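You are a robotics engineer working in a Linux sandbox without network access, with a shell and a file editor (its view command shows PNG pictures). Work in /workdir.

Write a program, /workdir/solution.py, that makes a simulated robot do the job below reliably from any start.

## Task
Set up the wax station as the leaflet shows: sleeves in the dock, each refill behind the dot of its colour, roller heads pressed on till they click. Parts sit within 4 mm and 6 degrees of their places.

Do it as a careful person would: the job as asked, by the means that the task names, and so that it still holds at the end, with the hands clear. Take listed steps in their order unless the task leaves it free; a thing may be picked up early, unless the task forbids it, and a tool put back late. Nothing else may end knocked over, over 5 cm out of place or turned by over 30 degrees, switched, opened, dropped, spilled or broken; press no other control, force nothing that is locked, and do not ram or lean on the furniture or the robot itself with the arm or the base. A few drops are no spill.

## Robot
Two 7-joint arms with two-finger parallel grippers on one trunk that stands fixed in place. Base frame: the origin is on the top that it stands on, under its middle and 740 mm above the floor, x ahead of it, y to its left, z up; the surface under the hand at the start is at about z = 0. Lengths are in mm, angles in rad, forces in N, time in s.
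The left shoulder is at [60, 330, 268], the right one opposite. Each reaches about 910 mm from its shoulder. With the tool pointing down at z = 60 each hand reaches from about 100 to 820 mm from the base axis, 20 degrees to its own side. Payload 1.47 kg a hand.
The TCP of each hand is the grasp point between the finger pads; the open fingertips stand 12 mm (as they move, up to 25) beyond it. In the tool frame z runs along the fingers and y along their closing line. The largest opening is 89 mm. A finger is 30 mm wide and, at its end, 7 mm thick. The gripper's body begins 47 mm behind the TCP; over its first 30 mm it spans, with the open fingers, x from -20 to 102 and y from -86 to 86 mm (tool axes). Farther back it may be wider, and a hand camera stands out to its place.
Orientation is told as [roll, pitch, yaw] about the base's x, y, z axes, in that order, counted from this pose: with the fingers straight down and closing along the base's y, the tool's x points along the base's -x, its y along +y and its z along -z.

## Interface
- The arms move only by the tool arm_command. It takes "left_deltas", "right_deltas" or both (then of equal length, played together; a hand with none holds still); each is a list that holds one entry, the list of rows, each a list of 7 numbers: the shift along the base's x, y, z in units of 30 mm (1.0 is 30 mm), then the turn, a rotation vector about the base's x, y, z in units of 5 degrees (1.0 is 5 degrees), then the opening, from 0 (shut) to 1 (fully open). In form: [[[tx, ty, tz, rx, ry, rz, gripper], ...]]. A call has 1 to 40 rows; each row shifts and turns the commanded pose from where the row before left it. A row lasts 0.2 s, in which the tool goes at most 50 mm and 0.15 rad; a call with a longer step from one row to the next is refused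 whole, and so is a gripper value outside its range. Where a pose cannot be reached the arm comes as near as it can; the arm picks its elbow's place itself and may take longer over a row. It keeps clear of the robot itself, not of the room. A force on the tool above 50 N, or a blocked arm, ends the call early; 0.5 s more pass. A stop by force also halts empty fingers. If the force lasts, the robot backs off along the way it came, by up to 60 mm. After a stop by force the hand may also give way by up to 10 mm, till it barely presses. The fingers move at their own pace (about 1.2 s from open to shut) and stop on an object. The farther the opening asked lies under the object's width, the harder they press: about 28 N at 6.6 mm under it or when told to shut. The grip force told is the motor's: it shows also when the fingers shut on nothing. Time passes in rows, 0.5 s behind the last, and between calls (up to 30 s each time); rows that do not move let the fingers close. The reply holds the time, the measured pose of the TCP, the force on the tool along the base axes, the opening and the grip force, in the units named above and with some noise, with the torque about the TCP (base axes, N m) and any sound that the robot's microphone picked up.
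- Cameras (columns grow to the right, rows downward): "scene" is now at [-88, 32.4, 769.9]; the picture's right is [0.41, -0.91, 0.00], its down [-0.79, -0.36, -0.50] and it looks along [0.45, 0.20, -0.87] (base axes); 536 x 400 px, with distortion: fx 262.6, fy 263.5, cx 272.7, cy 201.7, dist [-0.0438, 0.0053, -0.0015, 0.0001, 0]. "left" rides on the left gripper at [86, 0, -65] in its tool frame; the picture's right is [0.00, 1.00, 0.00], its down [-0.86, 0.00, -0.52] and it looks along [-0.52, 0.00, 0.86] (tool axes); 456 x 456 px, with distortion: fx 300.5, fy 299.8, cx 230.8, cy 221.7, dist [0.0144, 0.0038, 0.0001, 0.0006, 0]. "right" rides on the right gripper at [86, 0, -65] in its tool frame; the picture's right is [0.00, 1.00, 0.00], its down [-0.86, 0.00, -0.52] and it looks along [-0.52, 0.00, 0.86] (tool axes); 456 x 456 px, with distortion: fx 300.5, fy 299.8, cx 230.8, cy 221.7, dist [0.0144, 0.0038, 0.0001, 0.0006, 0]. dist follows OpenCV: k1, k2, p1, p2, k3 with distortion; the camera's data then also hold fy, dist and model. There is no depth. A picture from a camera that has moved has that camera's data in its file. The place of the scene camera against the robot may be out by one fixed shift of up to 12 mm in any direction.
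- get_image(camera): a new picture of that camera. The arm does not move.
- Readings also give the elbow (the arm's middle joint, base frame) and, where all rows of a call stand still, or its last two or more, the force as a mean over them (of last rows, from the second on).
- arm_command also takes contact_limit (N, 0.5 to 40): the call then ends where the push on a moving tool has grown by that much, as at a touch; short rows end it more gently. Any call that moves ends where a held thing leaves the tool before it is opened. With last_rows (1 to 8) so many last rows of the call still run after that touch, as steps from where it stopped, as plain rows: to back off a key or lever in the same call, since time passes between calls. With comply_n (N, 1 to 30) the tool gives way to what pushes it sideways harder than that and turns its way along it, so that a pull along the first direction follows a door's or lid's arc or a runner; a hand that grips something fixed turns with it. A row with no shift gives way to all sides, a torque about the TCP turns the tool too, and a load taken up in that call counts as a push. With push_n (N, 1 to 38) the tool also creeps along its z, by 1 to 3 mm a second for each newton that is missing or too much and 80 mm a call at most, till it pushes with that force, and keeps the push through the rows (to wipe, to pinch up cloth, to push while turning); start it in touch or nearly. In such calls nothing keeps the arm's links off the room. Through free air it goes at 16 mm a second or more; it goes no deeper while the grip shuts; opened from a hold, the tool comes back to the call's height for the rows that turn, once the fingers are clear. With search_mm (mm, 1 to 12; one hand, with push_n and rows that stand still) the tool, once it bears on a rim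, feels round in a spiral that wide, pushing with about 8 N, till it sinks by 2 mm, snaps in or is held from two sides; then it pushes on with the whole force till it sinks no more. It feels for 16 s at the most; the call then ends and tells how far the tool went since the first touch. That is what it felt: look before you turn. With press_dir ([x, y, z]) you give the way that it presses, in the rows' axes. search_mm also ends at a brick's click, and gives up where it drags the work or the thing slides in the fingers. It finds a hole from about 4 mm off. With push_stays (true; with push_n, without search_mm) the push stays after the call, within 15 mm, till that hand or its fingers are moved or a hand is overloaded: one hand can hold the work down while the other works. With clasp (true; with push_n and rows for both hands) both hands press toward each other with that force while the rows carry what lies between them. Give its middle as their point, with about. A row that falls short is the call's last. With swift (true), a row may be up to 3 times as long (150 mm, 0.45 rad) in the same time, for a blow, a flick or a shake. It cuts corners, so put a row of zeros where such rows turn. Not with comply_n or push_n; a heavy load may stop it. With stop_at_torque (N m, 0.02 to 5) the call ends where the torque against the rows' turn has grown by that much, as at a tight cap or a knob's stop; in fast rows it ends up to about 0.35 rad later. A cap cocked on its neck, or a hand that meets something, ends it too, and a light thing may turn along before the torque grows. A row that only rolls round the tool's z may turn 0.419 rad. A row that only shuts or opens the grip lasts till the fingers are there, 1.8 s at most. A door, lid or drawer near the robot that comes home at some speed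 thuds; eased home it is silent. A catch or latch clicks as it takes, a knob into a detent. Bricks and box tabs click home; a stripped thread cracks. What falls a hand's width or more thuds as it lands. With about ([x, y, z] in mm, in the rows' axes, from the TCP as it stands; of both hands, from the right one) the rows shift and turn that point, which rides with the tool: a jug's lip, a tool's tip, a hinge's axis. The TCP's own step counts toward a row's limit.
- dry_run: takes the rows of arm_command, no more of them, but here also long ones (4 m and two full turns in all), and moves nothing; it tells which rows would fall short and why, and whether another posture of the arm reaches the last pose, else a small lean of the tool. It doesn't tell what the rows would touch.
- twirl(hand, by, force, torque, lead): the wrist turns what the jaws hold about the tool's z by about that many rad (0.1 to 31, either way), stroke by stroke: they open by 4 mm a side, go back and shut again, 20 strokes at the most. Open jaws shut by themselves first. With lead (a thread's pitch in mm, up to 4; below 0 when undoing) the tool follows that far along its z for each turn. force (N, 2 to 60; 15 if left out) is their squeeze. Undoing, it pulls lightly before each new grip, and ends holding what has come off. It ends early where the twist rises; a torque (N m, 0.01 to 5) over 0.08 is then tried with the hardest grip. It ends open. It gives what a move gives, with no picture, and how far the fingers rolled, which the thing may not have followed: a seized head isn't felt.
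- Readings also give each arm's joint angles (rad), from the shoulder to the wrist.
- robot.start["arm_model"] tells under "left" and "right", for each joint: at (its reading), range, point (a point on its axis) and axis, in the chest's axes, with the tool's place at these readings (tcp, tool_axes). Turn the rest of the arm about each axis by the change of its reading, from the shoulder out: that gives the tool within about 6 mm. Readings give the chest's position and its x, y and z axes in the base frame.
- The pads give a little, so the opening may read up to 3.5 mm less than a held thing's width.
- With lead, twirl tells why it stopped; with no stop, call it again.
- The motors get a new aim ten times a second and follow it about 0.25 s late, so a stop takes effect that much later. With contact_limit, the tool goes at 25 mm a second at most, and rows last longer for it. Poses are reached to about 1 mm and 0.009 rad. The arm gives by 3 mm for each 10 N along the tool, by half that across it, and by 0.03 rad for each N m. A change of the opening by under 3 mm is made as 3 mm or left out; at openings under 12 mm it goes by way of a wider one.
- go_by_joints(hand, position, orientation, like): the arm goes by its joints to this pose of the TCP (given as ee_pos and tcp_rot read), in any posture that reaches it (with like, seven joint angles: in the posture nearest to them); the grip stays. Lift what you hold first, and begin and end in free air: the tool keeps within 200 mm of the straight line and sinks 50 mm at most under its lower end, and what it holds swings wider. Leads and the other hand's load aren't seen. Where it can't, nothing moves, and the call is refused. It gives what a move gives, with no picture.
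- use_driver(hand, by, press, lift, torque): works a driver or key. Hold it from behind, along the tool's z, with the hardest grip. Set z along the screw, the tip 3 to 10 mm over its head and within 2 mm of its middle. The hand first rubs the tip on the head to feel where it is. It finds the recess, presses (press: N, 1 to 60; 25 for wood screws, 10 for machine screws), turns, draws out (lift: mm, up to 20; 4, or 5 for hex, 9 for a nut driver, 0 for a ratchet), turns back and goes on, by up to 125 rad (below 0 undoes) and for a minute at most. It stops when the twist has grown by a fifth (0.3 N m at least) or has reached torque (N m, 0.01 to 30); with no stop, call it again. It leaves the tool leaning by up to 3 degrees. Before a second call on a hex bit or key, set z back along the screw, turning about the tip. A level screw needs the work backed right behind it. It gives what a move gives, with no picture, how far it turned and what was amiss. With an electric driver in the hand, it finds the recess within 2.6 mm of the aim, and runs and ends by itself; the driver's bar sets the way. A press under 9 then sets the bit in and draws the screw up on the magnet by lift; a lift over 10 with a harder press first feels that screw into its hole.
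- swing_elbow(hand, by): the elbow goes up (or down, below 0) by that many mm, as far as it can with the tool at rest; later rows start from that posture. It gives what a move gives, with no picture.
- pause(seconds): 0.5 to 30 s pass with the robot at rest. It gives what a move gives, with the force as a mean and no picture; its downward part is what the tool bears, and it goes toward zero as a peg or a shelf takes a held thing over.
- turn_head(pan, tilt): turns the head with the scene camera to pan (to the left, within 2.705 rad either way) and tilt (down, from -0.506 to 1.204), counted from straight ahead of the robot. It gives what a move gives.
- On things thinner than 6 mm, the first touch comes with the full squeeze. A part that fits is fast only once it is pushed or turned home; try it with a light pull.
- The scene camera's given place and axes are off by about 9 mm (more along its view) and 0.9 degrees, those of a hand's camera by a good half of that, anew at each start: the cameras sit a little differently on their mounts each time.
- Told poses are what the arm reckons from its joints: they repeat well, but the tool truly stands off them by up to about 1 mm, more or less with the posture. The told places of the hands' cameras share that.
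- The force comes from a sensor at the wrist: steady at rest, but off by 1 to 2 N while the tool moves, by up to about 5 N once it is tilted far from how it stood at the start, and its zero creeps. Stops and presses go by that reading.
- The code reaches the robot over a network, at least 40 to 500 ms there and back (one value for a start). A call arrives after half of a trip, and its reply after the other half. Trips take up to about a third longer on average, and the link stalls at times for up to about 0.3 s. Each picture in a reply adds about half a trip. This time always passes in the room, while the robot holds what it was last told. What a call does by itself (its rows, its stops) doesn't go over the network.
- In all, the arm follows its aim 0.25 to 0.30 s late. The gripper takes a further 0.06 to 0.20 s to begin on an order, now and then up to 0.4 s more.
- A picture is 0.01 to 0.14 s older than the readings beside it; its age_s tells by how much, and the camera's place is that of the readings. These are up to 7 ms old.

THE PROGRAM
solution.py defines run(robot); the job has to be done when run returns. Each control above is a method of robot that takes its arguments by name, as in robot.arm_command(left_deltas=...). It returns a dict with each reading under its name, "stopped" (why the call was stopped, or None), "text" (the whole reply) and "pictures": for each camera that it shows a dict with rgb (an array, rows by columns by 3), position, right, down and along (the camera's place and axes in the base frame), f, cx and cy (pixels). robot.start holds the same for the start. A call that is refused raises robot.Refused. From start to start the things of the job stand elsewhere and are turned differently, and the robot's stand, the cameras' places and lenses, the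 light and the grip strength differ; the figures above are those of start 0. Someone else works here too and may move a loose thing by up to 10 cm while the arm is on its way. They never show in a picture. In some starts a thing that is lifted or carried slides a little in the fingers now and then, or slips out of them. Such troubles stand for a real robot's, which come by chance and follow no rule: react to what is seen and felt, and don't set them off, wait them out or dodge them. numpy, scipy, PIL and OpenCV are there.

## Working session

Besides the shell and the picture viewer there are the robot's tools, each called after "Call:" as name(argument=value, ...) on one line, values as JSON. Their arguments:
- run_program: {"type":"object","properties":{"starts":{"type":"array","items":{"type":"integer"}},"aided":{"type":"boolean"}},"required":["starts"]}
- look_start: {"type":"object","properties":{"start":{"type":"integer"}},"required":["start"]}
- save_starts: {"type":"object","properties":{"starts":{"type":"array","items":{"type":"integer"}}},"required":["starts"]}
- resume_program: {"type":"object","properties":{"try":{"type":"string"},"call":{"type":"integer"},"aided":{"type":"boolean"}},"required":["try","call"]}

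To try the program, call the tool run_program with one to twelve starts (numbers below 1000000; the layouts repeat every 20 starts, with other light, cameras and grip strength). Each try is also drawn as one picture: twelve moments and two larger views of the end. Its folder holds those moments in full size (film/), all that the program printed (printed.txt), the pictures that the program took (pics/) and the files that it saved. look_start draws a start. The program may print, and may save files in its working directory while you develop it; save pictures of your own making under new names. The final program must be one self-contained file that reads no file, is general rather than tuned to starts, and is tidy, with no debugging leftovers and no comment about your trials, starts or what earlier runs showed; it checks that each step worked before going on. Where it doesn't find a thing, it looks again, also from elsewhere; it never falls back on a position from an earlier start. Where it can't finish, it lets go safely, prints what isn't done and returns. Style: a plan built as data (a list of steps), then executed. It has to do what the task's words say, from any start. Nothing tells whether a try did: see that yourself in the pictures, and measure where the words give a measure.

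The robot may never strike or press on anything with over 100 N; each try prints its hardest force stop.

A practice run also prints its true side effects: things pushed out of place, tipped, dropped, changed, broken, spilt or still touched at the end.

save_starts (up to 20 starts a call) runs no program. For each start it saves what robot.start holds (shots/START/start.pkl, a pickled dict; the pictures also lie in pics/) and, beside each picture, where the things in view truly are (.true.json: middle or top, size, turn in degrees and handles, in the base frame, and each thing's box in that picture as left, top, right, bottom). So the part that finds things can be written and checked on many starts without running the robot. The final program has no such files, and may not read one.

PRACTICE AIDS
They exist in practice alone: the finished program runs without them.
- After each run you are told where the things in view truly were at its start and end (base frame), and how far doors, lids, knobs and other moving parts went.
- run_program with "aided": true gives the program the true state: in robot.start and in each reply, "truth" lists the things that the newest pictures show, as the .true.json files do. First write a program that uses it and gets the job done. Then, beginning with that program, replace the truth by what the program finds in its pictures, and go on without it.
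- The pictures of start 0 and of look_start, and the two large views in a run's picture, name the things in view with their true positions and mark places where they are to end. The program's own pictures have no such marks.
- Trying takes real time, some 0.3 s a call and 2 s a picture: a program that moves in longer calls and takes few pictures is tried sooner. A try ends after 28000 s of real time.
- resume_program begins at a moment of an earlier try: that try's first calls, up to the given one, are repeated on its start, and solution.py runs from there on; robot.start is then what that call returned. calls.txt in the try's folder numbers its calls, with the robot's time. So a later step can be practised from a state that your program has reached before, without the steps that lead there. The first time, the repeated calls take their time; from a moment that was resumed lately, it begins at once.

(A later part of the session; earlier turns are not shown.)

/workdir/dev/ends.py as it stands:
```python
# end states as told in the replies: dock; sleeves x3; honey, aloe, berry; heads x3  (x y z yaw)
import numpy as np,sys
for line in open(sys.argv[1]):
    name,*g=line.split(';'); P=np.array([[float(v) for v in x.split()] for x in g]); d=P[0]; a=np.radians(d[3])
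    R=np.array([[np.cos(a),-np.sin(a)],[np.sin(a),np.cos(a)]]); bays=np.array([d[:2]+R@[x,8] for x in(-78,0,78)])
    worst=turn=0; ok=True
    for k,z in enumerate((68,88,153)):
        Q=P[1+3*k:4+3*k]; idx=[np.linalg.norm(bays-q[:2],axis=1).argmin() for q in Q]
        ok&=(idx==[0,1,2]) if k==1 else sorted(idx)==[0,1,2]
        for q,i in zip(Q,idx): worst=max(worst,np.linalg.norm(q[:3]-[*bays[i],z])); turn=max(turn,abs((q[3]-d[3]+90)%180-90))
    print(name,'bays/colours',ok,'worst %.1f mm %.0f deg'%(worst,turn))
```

```bash
cd /workdir && cat > dev/e049.txt <<'EOF'
220;366 193 23 -73;374 196 68 107;397 121 68 -73;350 271 68 -73;350 271 88 -73;374 197 88 -73;398 120 88 -73;349 271 154 -73;374 197 153 -72;398 120 153 -73
221;383 78 23 -101;377 -1 68 -101;392 77 68 79;405 153 68 -101;404 153 88 -101;392 77 88 -101;377 0 88 -101;404 153 153 -101;392 77 153 -100;377 0 153 -100
222;349 135 23 -91;359 213 68 -92;355 57 68 -92;358 135 68 -91;358 214 88 -92;358 136 88 -91;355 58 88 -92;358 214 153 -92;358 136 153 -91;355 58 153 88
223;336 175 23 -79;329 253 68 101;358 101 68 -79;343 178 68 -79;329 254 88 -79;343 178 88 -79;358 101 88 -79;329 254 153 -79;343 178 153 -79;358 101 153 -79
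224;383 184 23 -95;384 106 68 -95;390 184 68 -95;397 262 68 -94;396 262 88 -94;390 184 88 -94;384 106 88 -95;396 262 153 -95;390 184 153 -94;384 106 153 -95
225;398 134 23 -92;404 56 68 -92;407 134 68 -92;410 212 68 -92;409 213 88 -92;407 134 88 -92;404 56 88 -92;409 213 153 -93;407 134 153 -92;404 56 153 -92
226;399 136 23 -94;407 135 68 86;402 57 68 -94;412 214 68 -94;412 215 88 -95;407 135 88 -94;402 57 88 -94;412 215 153 -94;402 57 153 86;407 135 153 -94
227;346 184 23 -85;348 263 68 -85;361 107 68 -84;354 186 68 95;347 263 88 -85;355 186 88 -85;361 107 88 -84;355 186 153 -85;347 263 154 95;361 107 153 -84
228;338 187 23 -89;347 186 68 91;348 110 68 91;345 264 68 91;345 264 88 -89;346 187 88 -89;348 110 88 -89;345 264 154 -89;348 110 153 -90;346 187 153 -88
229;331 192 23 -96;331 114 68 -96;348 268 68 84;339 191 68 -97;349 268 88 -96;339 190 88 -97;331 115 88 -96;349 268 153 -96;339 190 153 -97;331 115 153 -97
EOF
python3 dev/ends.py dev/e049.txt; ls runs/049_start223; for s in 220 221 222 223 224 225 226 227 228 229; do echo $s $(grep -ciE "snap|click" runs/049_start$s/calls.txt) $(cat runs/049_start$s/printed.txt); done; cmp solution.py final_v3.py && echo same
```

```text
220 bays/colours True worst 2.4 mm 1 deg
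221 bays/colours True worst 1.7 mm 1 deg
222 bays/colours True worst 1.5 mm 1 deg
223 bays/colours True worst 1.7 mm 0 deg
224 bays/colours True worst 2.0 mm 1 deg
225 bays/colours True worst 1.4 mm 1 deg
226 bays/colours True worst 1.8 mm 1 deg
227 bays/colours True worst 1.7 mm 1 deg
228 bays/colours True worst 1.6 mm 1 deg
229 bays/colours True worst 2.0 mm 1 deg
calls.txt
film
film.png
pics
printed.txt
solution.py
220 0 Setback with the head in bay 2: the head is no longer where it was.
221 0 Setback with the head in bay 2: the head is no longer where it was.
222 0
223 0 Setback with the refill in bay 3: it slipped out of the fingers.
224 0 Setback with the refill in bay 3: it slipped out of the fingers.
225 0
226 0
227 0
228 0
229 0
same
```

View /workdir/runs/049_start223/film.png

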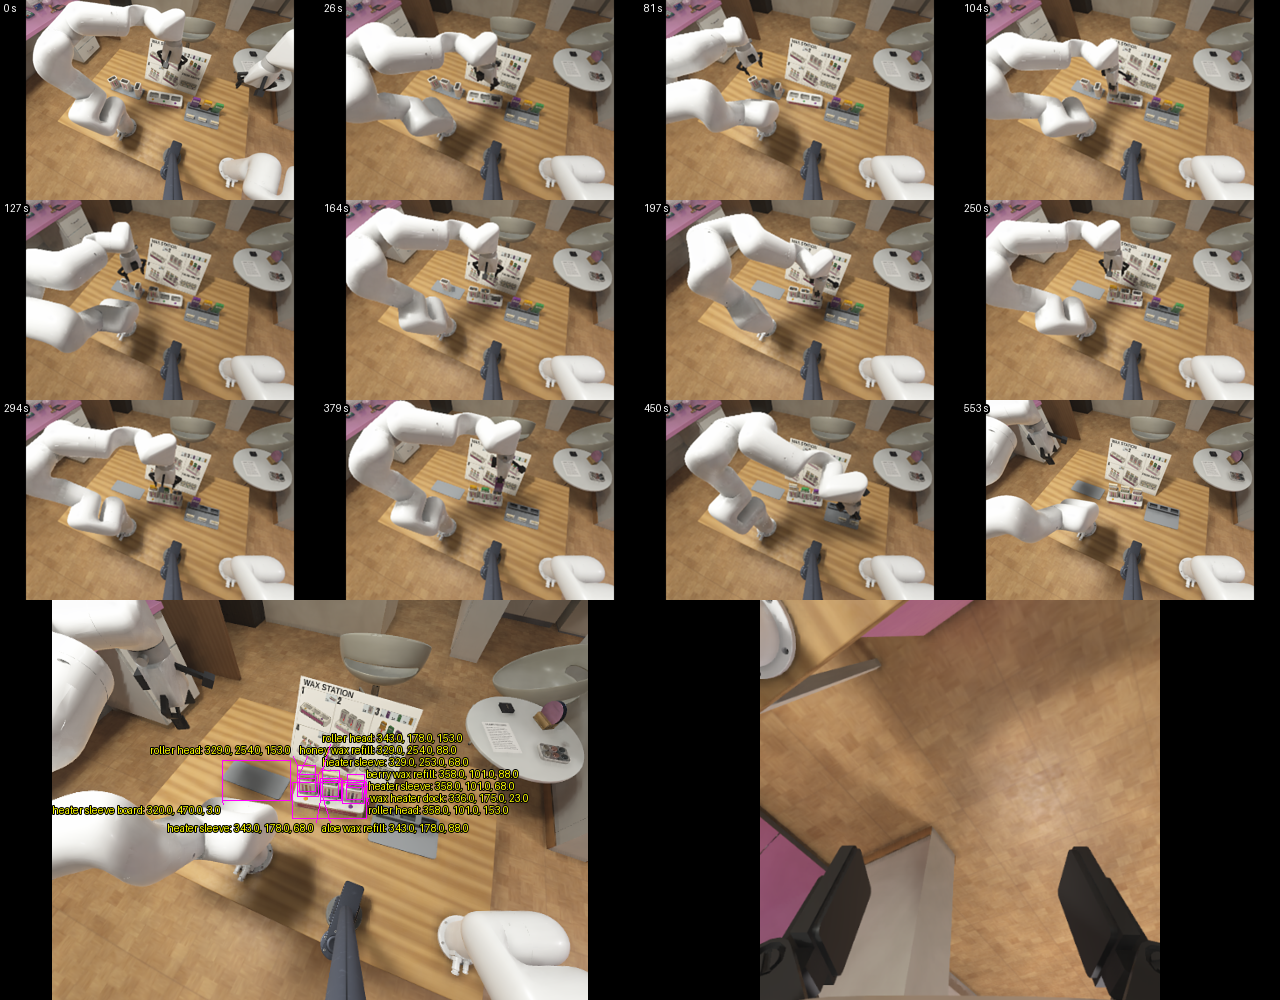

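Call:
run_program(starts=[230,231,232,233,234,235,236,237,238,239])

```text
start 230: the program ran to its end; ended at 607 s after 314 calls; force stops 0; side effects: none; picture: runs/050_start230/film.png
truly, at the start (base frame, mm): wax heater dock middle [381.0, 188.0, 23.0], turned -86.0 degrees; heater sleeve middle [313.0, 569.0, 56.0], turned -94.0 degrees; honey wax refill middle [360.0, -90.0, 66.0], turned -90.0 degrees; heater sleeve middle [327.0, 491.0, 56.0], turned -166.0 degrees; aloe wax refill middle [360.0, -162.0, 66.0], turned -90.0 degrees; heater sleeve middle [296.0, 406.0, 56.0], turned -130.0 degrees; berry wax refill middle [360.0, -18.0, 66.0], turned -90.0 degrees; roller head middle [280.0, -10.0, 21.0], turned -90.0 degrees; roller head middle [280.0, -90.0, 21.0], turned -90.0 degrees; roller head middle [295.0, -189.0, 21.0], turned -179.0 degrees; wax station leaflet middle [561.0, 188.0, 133.0], turned -91.0 degrees; wax refill board middle [320.0, -90.0, 15.0], turned -90.0 degrees
truly, at the end (base frame, mm): wax heater dock middle [381.0, 188.0, 23.0], turned -86.0 degrees; heater sleeve middle [396.0, 111.0, 68.0], turned 94.0 degrees; honey wax refill middle [384.0, 266.0, 88.0], turned -86.0 degrees; heater sleeve middle [384.0, 265.0, 68.0], turned 94.0 degrees; aloe wax refill middle [389.0, 190.0, 88.0], turned -85.0 degrees; heater sleeve middle [389.0, 189.0, 68.0], turned 94.0 degrees; berry wax refill middle [396.0, 112.0, 88.0], turned -86.0 degrees; roller head middle [384.0, 266.0, 153.0], turned -85.0 degrees; roller head middle [395.0, 112.0, 153.0], turned -85.0 degrees; roller head middle [389.0, 190.0, 153.0], turned -85.0 degrees; heater sleeve board middle [307.0, 481.0, 3.0], turned -94.0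 degrees
Setback with the refill in bay 2: it slipped out of the fingers.

start 231: the program ran to its end; ended at 637 s after 298 calls; force stops 0; side effects: none; picture: runs/050_start231/film.png
truly, at the start (base frame, mm): wax heater dock middle [371.0, 192.0, 23.0], turned -109.0 degrees; heater sleeve middle [320.0, 558.0, 56.0], turned -90.0 degrees; honey wax refill middle [374.0, -93.0, 66.0], turned -85.0 degrees; heater sleeve middle [320.0, 470.0, 56.0], turned -90.0 degrees; aloe wax refill middle [381.0, -165.0, 66.0], turned -85.0 degrees; heater sleeve middle [300.0, 373.0, 56.0], turned -157.0 degrees; berry wax refill middle [368.0, -22.0, 66.0], turned -85.0 degrees; roller head middle [287.0, -21.0, 21.0], turned -85.0 degrees; roller head middle [295.0, -101.0, 21.0], turned -85.0 degrees; roller head middle [302.0, -180.0, 21.0], turned -85.0 degrees; wax station leaflet middle [580.0, 188.0, 133.0], turned -92.0 degrees; wax refill board middle [335.0, -97.0, 15.0], turned -85.0 degrees; heater sleeve board middle [320.0, 470.0, 3.0], turned -90.0 degrees
truly, at the end (base frame, mm): wax heater dock middle [371.0, 192.0, 23.0], turned -109.0 degrees; heater sleeve middle [379.0, 190.0, 68.0], turned 71.0 degrees; honey wax refill middle [405.0, 264.0, 88.0], turned -109.0 degrees; heater sleeve middle [354.0, 116.0, 68.0], turned -109.0 degrees; aloe wax refill middle [379.0, 190.0, 88.0], turned -109.0 degrees; heater sleeve middle [405.0, 263.0, 68.0], turned 71.0 degrees; berry wax refill middle [353.0, 116.0, 88.0], turned -109.0 degrees; roller head middle [405.0, 264.0, 153.0], turned -108.0 degrees; roller head middle [379.0, 190.0, 153.0], turned -109.0 degrees; roller head middle [354.0, 116.0, 153.0], turned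 -109.0 degrees; heater sleeve board middle [320.0, 470.0, 3.0], turned -90.0 degrees

start 232: the program ran to its end; ended at 668 s after 362 calls; force stops 0; side effects: none; picture: runs/050_start232/film.png
truly, at the start (base frame, mm): wax heater dock middle [358.0, 201.0, 23.0], turned -87.0 degrees; heater sleeve middle [320.0, 558.0, 56.0], turned -90.0 degrees; honey wax refill middle [360.0, -90.0, 66.0], turned -90.0 degrees; heater sleeve middle [331.0, 475.0, 56.0], turned 175.0 degrees; aloe wax refill middle [360.0, -162.0, 66.0], turned -90.0 degrees; heater sleeve middle [327.0, 397.0, 56.0], turned 42.0 degrees; berry wax refill middle [360.0, -18.0, 66.0], turned -90.0 degrees; roller head middle [280.0, -10.0, 21.0], turned -90.0 degrees; roller head middle [280.0, -90.0, 21.0], turned -90.0 degrees; roller head middle [280.0, -170.0, 21.0], turned -90.0 degrees; wax station leaflet middle [566.0, 239.0, 133.0], turned -91.0 degrees; wax refill board middle [320.0, -90.0, 15.0], turned -90.0 degrees; heater sleeve board middle [320.0, 470.0, 3.0], turned -90.0 degrees
truly, at the end (base frame, mm): wax heater dock middle [358.0, 201.0, 23.0], turned -87.0 degrees; heater sleeve middle [370.0, 123.0, 68.0], turned 93.0 degrees; honey wax refill middle [362.0, 280.0, 88.0], turned -88.0 degrees; heater sleeve middle [363.0, 280.0, 68.0], turned 92.0 degrees; aloe wax refill middle [366.0, 202.0, 88.0], turned -87.0 degrees; heater sleeve middle [366.0, 202.0, 68.0], turned -87.0 degrees; berry wax refill middle [369.0, 124.0, 88.0], turned -87.0 degrees; roller head middle [369.0, 124.0, 153.0], turned 92.0 degrees; roller head middle [362.0, 280.0, 153.0], turned -88.0 degrees; roller head middle [366.0, 203.0, 153.0], turned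 -87.0 degrees; heater sleeve board middle [320.0, 470.0, 3.0], turned -90.0 degrees
Setback with the head in bay 1: it slipped out of the fingers.

start 233: the program ran to its end; ended at 565 s after 307 calls; force stops 0; side effects: none; picture: runs/050_start233/film.png
truly, at the start (base frame, mm): wax heater dock middle [322.0, 139.0, 23.0], turned -96.0 degrees; heater sleeve middle [320.0, 508.0, 56.0], turned -90.0 degrees; honey wax refill middle [360.0, -140.0, 66.0], turned -90.0 degrees; heater sleeve middle [320.0, 420.0, 56.0], turned -90.0 degrees; aloe wax refill middle [360.0, -212.0, 66.0], turned -90.0 degrees; heater sleeve middle [320.0, 332.0, 56.0], turned -90.0 degrees; berry wax refill middle [360.0, -68.0, 66.0], turned -90.0 degrees; roller head middle [280.0, -60.0, 21.0], turned -90.0 degrees; roller head middle [295.0, -142.0, 21.0], turned -78.0 degrees; roller head middle [280.0, -220.0, 21.0], turned -90.0 degrees; wax station leaflet middle [588.0, 165.0, 133.0], turned -92.0 degrees; wax refill board middle [320.0, -140.0, 15.0], turned -90.0 degrees; heater sleeve board middle [320.0, 420.0, 3.0], turned -90.0 degrees
truly, at the end (base frame, mm): wax heater dock middle [322.0, 139.0, 23.0], turned -96.0 degrees; heater sleeve middle [323.0, 60.0, 68.0], turned 84.0 degrees; honey wax refill middle [339.0, 217.0, 88.0], turned -96.0 degrees; heater sleeve middle [331.0, 138.0, 68.0], turned -96.0 degrees; aloe wax refill middle [331.0, 138.0, 88.0], turned -96.0 degrees; heater sleeve middle [339.0, 216.0, 68.0], turned -96.0 degrees; berry wax refill middle [323.0, 61.0, 88.0], turned -96.0 degrees; roller head middle [323.0, 61.0, 153.0], turned 84.0 degrees; roller head middle [331.0, 138.0, 153.0], turned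 -96.0 degrees; roller head middle [339.0, 217.0, 153.0], turned -96.0 degrees; heater sleeve board middle [320.0, 420.0, 3.0], turned -90.0 degrees
Setback with the head in bay 1: the head is no longer where it was.

start 234: the program ran to its end; ended at 485 s after 287 calls; force stops 0; side effects: none; picture: runs/050_start234/film.png
truly, at the start (base frame, mm): wax heater dock middle [347.0, 172.0, 23.0], turned -83.0 degrees; heater sleeve middle [320.0, 558.0, 56.0], turned -90.0 degrees; honey wax refill middle [360.0, -90.0, 66.0], turned -90.0 degrees; heater sleeve middle [314.0, 492.0, 56.0], turned -176.0 degrees; aloe wax refill middle [360.0, -162.0, 66.0], turned -90.0 degrees; heater sleeve middle [320.0, 382.0, 56.0], turned -90.0 degrees; berry wax refill middle [360.0, -18.0, 66.0], turned -90.0 degrees; roller head middle [280.0, -10.0, 21.0], turned -90.0 degrees; roller head middle [280.0, -90.0, 21.0], turned -90.0 degrees; roller head middle [280.0, -170.0, 21.0], turned -90.0 degrees; wax refill board middle [320.0, -90.0, 15.0], turned -90.0 degrees; wax station leaflet middle [560.0, 278.0, 133.0], turned -100.0 degrees
truly, at the end (base frame, mm): wax heater dock middle [347.0, 172.0, 23.0], turned -83.0 degrees; heater sleeve middle [356.0, 172.0, 68.0], turned 97.0 degrees; honey wax refill middle [346.0, 252.0, 88.0], turned -83.0 degrees; heater sleeve middle [365.0, 95.0, 68.0], turned 97.0 degrees; aloe wax refill middle [355.0, 172.0, 88.0], turned -83.0 degrees; heater sleeve middle [346.0, 251.0, 68.0], turned -83.0 degrees; berry wax refill middle [365.0, 96.0, 88.0], turned -83.0 degrees; roller head middle [346.0, 252.0, 153.0], turned -83.0 degrees; roller head middle [355.0, 172.0, 154.0], turned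 -83.0 degrees; roller head middle [365.0, 96.0, 153.0], turned -83.0 degrees; heater sleeve board middle [320.0, 470.0, 3.0], turned -90.0 degrees

start 235: the program ran to its end; ended at 600 s after 293 calls; force stops 0; side effects: none; picture: runs/050_start235/film.png
truly, at the start (base frame, mm): wax heater dock middle [397.0, 179.0, 23.0], turned -92.0 degrees; heater sleeve middle [320.0, 558.0, 56.0], turned -90.0 degrees; honey wax refill middle [360.0, -90.0, 66.0], turned -90.0 degrees; heater sleeve middle [320.0, 470.0, 56.0], turned -90.0 degrees; aloe wax refill middle [360.0, -162.0, 66.0], turned -90.0 degrees; heater sleeve middle [320.0, 382.0, 56.0], turned -90.0 degrees; berry wax refill middle [360.0, -18.0, 66.0], turned -90.0 degrees; roller head middle [280.0, -10.0, 21.0], turned -90.0 degrees; roller head middle [280.0, -90.0, 21.0], turned -90.0 degrees; roller head middle [280.0, -170.0, 21.0], turned -90.0 degrees; wax refill board middle [320.0, -90.0, 15.0], turned -90.0 degrees; wax station leaflet middle [574.0, 197.0, 133.0], turned -89.0 degrees
truly, at the end (base frame, mm): wax heater dock middle [397.0, 179.0, 23.0], turned -92.0 degrees; heater sleeve middle [402.0, 101.0, 68.0], turned 88.0 degrees; honey wax refill middle [409.0, 257.0, 88.0], turned -92.0 degrees; heater sleeve middle [405.0, 180.0, 68.0], turned -92.0 degrees; aloe wax refill middle [405.0, 180.0, 88.0], turned -92.0 degrees; heater sleeve middle [409.0, 257.0, 68.0], turned -92.0 degrees; berry wax refill middle [401.0, 102.0, 88.0], turned -92.0 degrees; roller head middle [409.0, 257.0, 153.0], turned -92.0 degrees; roller head middle [405.0, 180.0, 153.0], turned -92.0 degrees; roller head middle [401.0, 102.0, 153.0], turned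 -92.0 degrees; heater sleeve board middle [320.0, 470.0, 3.0], turned -90.0 degrees

start 236: the program ran to its end; ended at 565 s after 290 calls; force stops 0; side effects: none; picture: runs/050_start236/film.png
truly, at the start (base frame, mm): wax heater dock middle [300.0, 191.0, 23.0], turned -70.0 degrees; heater sleeve middle [270.0, 558.0, 56.0], turned -90.0 degrees; honey wax refill middle [310.0, -90.0, 66.0], turned -90.0 degrees; heater sleeve middle [259.0, 476.0, 56.0], turned 174.0 degrees; aloe wax refill middle [310.0, -162.0, 66.0], turned -90.0 degrees; heater sleeve middle [270.0, 382.0, 56.0], turned -90.0 degrees; berry wax refill middle [310.0, -18.0, 66.0], turned -90.0 degrees; roller head middle [230.0, -10.0, 21.0], turned -90.0 degrees; roller head middle [230.0, -90.0, 21.0], turned -90.0 degrees; roller head middle [230.0, -170.0, 21.0], turned -90.0 degrees; wax station leaflet middle [523.0, 183.0, 133.0], turned -90.0 degrees; wax refill board middle [270.0, -90.0, 15.0], turned -90.0 degrees
truly, at the end (base frame, mm): wax heater dock middle [300.0, 190.0, 23.0], turned -70.0 degrees; heater sleeve middle [334.0, 121.0, 68.0], turned 110.0 degrees; honey wax refill middle [280.0, 266.0, 88.0], turned -70.0 degrees; heater sleeve middle [281.0, 266.0, 68.0], turned 110.0 degrees; aloe wax refill middle [307.0, 194.0, 88.0], turned -70.0 degrees; heater sleeve middle [307.0, 194.0, 68.0], turned -70.0 degrees; berry wax refill middle [334.0, 122.0, 88.0], turned -70.0 degrees; roller head middle [280.0, 266.0, 153.0], turned -69.0 degrees; roller head middle [307.0, 194.0, 153.0], turned -70.0 degrees; roller head middle [334.0, 122.0, 153.0], turned -70.0 degrees; heater sleeve board middle [270.0, 470.0, 3.0],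 turned -90.0 degrees

start 237: the program ran to its end; ended at 542 s after 283 calls; force stops 0; side effects: none; picture: runs/050_start237/film.png
truly, at the start (base frame, mm): wax heater dock middle [277.0, 196.0, 23.0], turned -89.0 degrees; heater sleeve middle [231.0, 553.0, 56.0], turned 56.0 degrees; honey wax refill middle [289.0, -94.0, 66.0], turned -78.0 degrees; heater sleeve middle [220.0, 470.0, 56.0], turned -90.0 degrees; aloe wax refill middle [305.0, -165.0, 66.0], turned -78.0 degrees; heater sleeve middle [220.0, 382.0, 56.0], turned -90.0 degrees; berry wax refill middle [274.0, -24.0, 66.0], turned -78.0 degrees; roller head middle [194.0, -33.0, 21.0], turned -78.0 degrees; roller head middle [211.0, -112.0, 21.0], turned -78.0 degrees; roller head middle [228.0, -190.0, 21.0], turned -78.0 degrees; wax station leaflet middle [479.0, 155.0, 133.0], turned -94.0 degrees; wax refill board middle [250.0, -103.0, 15.0], turned -78.0 degrees
truly, at the end (base frame, mm): wax heater dock middle [277.0, 196.0, 23.0], turned -89.0 degrees; heater sleeve middle [284.0, 274.0, 68.0], turned -89.0 degrees; honey wax refill middle [284.0, 274.0, 88.0], turned -89.0 degrees; heater sleeve middle [288.0, 118.0, 68.0], turned 91.0 degrees; aloe wax refill middle [286.0, 197.0, 88.0], turned -89.0 degrees; heater sleeve middle [286.0, 196.0, 68.0], turned -89.0 degrees; berry wax refill middle [288.0, 117.0, 88.0], turned -89.0 degrees; roller head middle [284.0, 274.0, 153.0], turned -90.0 degrees; roller head middle [286.0, 197.0, 153.0], turned -89.0 degrees; roller head middle [288.0, 117.0, 153.0], turned -89.0 degrees; heater sleeve board middle [220.0, 470.0, 3.0], turned -90.0 degrees

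start 238: the program ran to its end; ended at 567 s after 318 calls; force stops 0; side effects: none; picture: runs/050_start238/film.png
truly, at the start (base frame, mm): wax heater dock middle [308.0, 94.0, 23.0], turned -94.0 degrees; heater sleeve middle [281.0, 482.0, 56.0], turned 156.0 degrees; honey wax refill middle [310.0, -190.0, 66.0], turned -90.0 degrees; heater sleeve middle [253.0, 356.0, 56.0], turned 18.0 degrees; aloe wax refill middle [310.0, -262.0, 66.0], turned -90.0 degrees; heater sleeve middle [270.0, 282.0, 56.0], turned -90.0 degrees; berry wax refill middle [310.0, -118.0, 66.0], turned -90.0 degrees; roller head middle [230.0, -110.0, 21.0], turned -90.0 degrees; roller head middle [221.0, -195.0, 21.0], turned -33.0 degrees; roller head middle [230.0, -270.0, 21.0], turned -90.0 degrees; wax station leaflet middle [502.0, 136.0, 133.0], turned -87.0 degrees; wax refill board middle [270.0, -190.0, 15.0], turned -90.0 degrees; heater sleeve board middle [270.0, 370.0, 3.0], turned -90.0 degrees
truly, at the end (base frame, mm): wax heater dock middle [308.0, 94.0, 23.0], turned -94.0 degrees; heater sleeve middle [321.0, 172.0, 68.0], turned 86.0 degrees; honey wax refill middle [321.0, 173.0, 88.0], turned -94.0 degrees; heater sleeve middle [311.0, 15.0, 68.0], turned -94.0 degrees; aloe wax refill middle [316.0, 93.0, 88.0], turned -94.0 degrees; heater sleeve middle [316.0, 93.0, 68.0], turned -94.0 degrees; berry wax refill middle [311.0, 16.0, 88.0], turned -94.0 degrees; roller head middle [321.0, 173.0, 153.0], turned -95.0 degrees; roller head middle [311.0, 16.0, 154.0], turned -94.0 degrees; roller head middle [316.0, 93.0, 153.0], turned -94.0 degrees; heater sleeve board middle [270.0, 370.0, 3.0], turned -90.0 degrees
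Setback with the refill in bay 2: it slipped out of the fingers.

start 239: the program ran to its end; ended at 555 s after 315 calls; force stops 0; side effects: none; picture: runs/050_start239/film.png
truly, at the start (base frame, mm): wax heater dock middle [330.0, 85.0, 23.0], turned -83.0 degrees; heater sleeve middle [320.0, 458.0, 56.0], turned -90.0 degrees; honey wax refill middle [360.0, -190.0, 66.0], turned -90.0 degrees; heater sleeve middle [320.0, 370.0, 56.0], turned -90.0 degrees; aloe wax refill middle [360.0, -262.0, 66.0], turned -90.0 degrees; heater sleeve middle [300.0, 299.0, 56.0], turned -6.0 degrees; berry wax refill middle [360.0, -118.0, 66.0], turned -90.0 degrees; roller head middle [280.0, -110.0, 21.0], turned -90.0 degrees; roller head middle [280.0, -190.0, 21.0], turned -90.0 degrees; roller head middle [280.0, -270.0, 21.0], turned -90.0 degrees; wax station leaflet middle [527.0, 102.0, 133.0], turned -94.0 degrees; wax refill board middle [320.0, -190.0, 15.0], turned -90.0 degrees
truly, at the end (base frame, mm): wax heater dock middle [330.0, 85.0, 23.0], turned -83.0 degrees; heater sleeve middle [348.0, 9.0, 68.0], turned -83.0 degrees; honey wax refill middle [327.0, 165.0, 88.0], turned -83.0 degrees; heater sleeve middle [328.0, 164.0, 68.0], turned -83.0 degrees; aloe wax refill middle [336.0, 88.0, 88.0], turned -83.0 degrees; heater sleeve middle [337.0, 87.0, 68.0], turned -83.0 degrees; berry wax refill middle [348.0, 10.0, 88.0], turned -83.0 degrees; roller head middle [327.0, 165.0, 153.0], turned -83.0 degrees; roller head middle [336.0, 88.0, 153.0], turned -83.0 degrees; roller head middle [348.0, 10.0, 153.0], turned -82.0 degrees; heater sleeve board middle [320.0, 370.0, 3.0], turned -90.0 degrees
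Setback with the refill in bay 1: it slipped out of the fingers.
```

```bash
cd /workdir && cat > dev/e050.txt <<'EOF'
230;381 188 23 -86;396 111 68 94;384 265 68 94;389 189 68 94;384 266 88 -86;389 190 88 -85;396 112 88 -86;384 266 153 -85;395 112 153 -85;389 190 153 -85
231;371 192 23 -109;379 190 68 71;354 116 68 -109;405 263 68 71;405 264 88 -109;379 190 88 -109;353 116 88 -109;405 264 153 -108;379 190 153 -109;354 116 153 -109
232;358 201 23 -87;370 123 68 93;363 280 68 92;366 202 68 -87;362 280 88 -88;366 202 88 -87;369 124 88 -87;369 124 153 92;362 280 153 -88;366 203 153 -87
233;322 139 23 -96;323 60 68 84;331 138 68 -96;339 216 68 -96;339 217 88 -96;331 138 88 -96;323 61 88 -96;323 61 153 84;331 138 153 -96;339 217 153 -96
234;347 172 23 -83;356 172 68 97;365 95 68 97;346 251 68 -83;346 252 88 -83;355 172 88 -83;365 96 88 -83;346 252 153 -83;355 172 154 -83;365 96 153 -83
235;397 179 23 -92;402 101 68 88;405 180 68 -92;409 257 68 -92;409 257 88 -92;405 180 88 -92;401 102 88 -92;409 257 153 -92;405 180 153 -92;401 102 153 -92
236;300 190 23 -70;334 121 68 110;281 266 68 110;307 194 68 -70;280 266 88 -70;307 194 88 -70;334 122 88 -70;280 266 153 -69;307 194 153 -70;334 122 153 -70
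237;277 196 23 -89;284 274 68 -89;288 118 68 91;286 196 68 -89;284 274 88 -89;286 197 88 -89;288 117 88 -89;284 274 153 -90;286 197 153 -89;288 117 153 -89
238;308 94 23 -94;321 172 68 86;311 15 68 -94;316 93 68 -94;321 173 88 -94;316 93 88 -94;311 16 88 -94;321 173 153 -95;311 16 154 -94;316 93 153 -94
239;330 85 23 -83;348 9 68 -83;328 164 68 -83;337 87 68 -83;327 165 88 -83;336 88 88 -83;348 10 88 -83;327 165 153 -83;336 88 153 -83;348 10 153 -82
EOF
python3 dev/ends.py dev/e050.txt; cmp solution.py final_v3.py && cmp solution.py runs/050_start239/solution.py && echo same; grep -nE "#|\"\"\"" solution.py | grep -iE "start [0-9]|run [0-9]|trial|tried|earlier|debug|todo"; grep -n "print(" solution.py; cat runs/049_*/printed.txt runs/050_*/printed.txt | sed 's/ in bay [0-9]//' | sort | uniq -c
```

```text
230 bays/colours True worst 2.0 mm 1 deg
231 bays/colours True worst 1.3 mm 1 deg
232 bays/colours True worst 1.6 mm 1 deg
233 bays/colours True worst 1.5 mm 0 deg
234 bays/colours True worst 1.7 mm 0 deg
235 bays/colours True worst 1.8 mm 0 deg
236 bays/colours True worst 2.6 mm 1 deg
237 bays/colours True worst 2.0 mm 1 deg
238 bays/colours True worst 1.8 mm 1 deg
239 bays/colours True worst 2.8 mm 1 deg
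same
1328:                print(f"Setback with the {step}: {reason}.")
1541:            print(f"Not done: taking the hands away, because {trouble}.")
1557:            print(f"Not done: {step}, because {reason}.")
      1 Setback with the head: it slipped out of the fingers.
      3 Setback with the head: the head is no longer where it was.
      5 Setback with the refill: it slipped out of the fingers.
```

View /workdir/runs/050_start232/film.png

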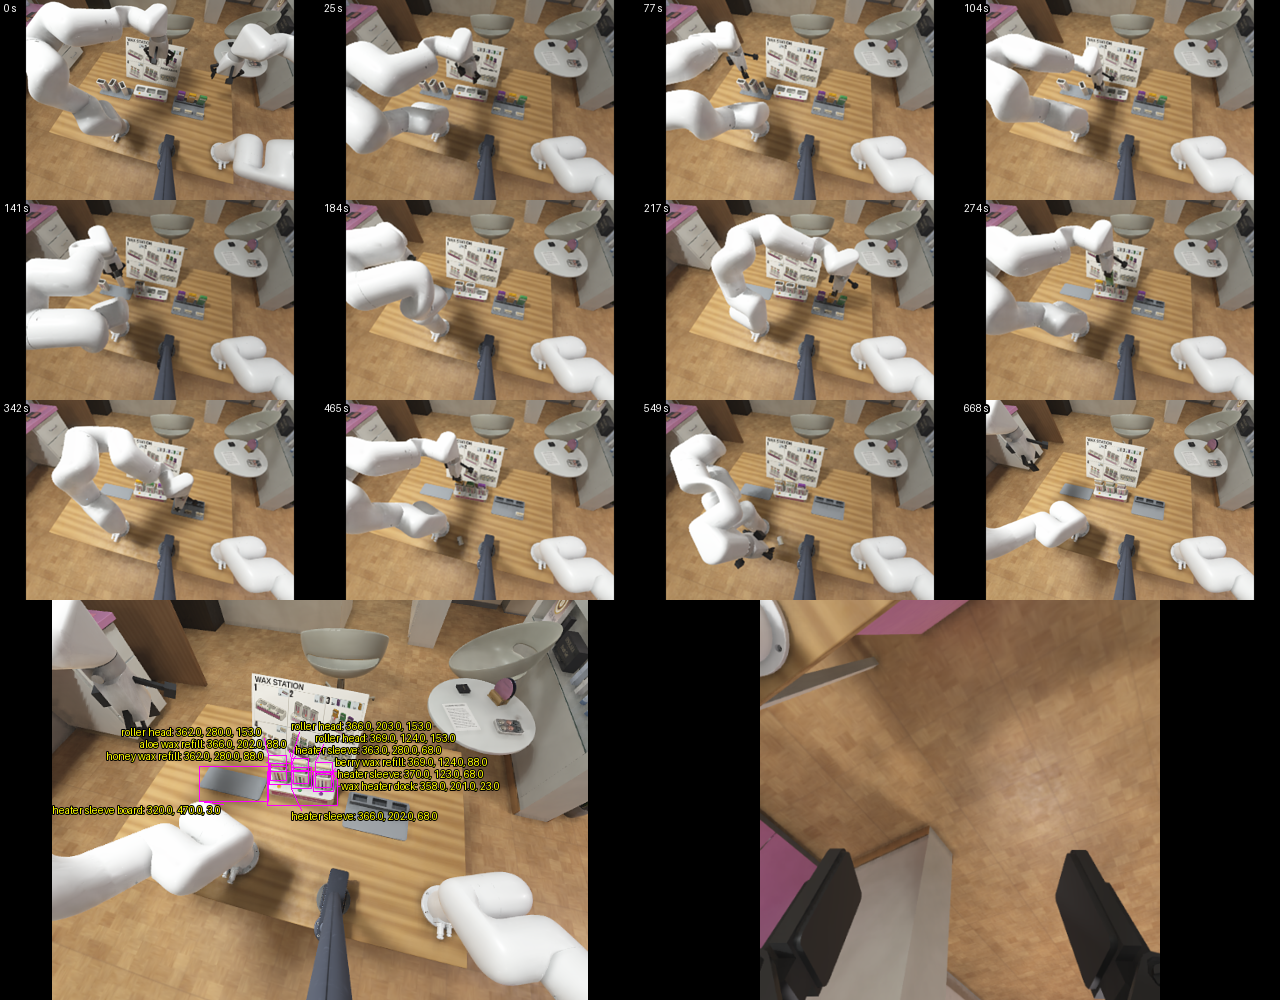

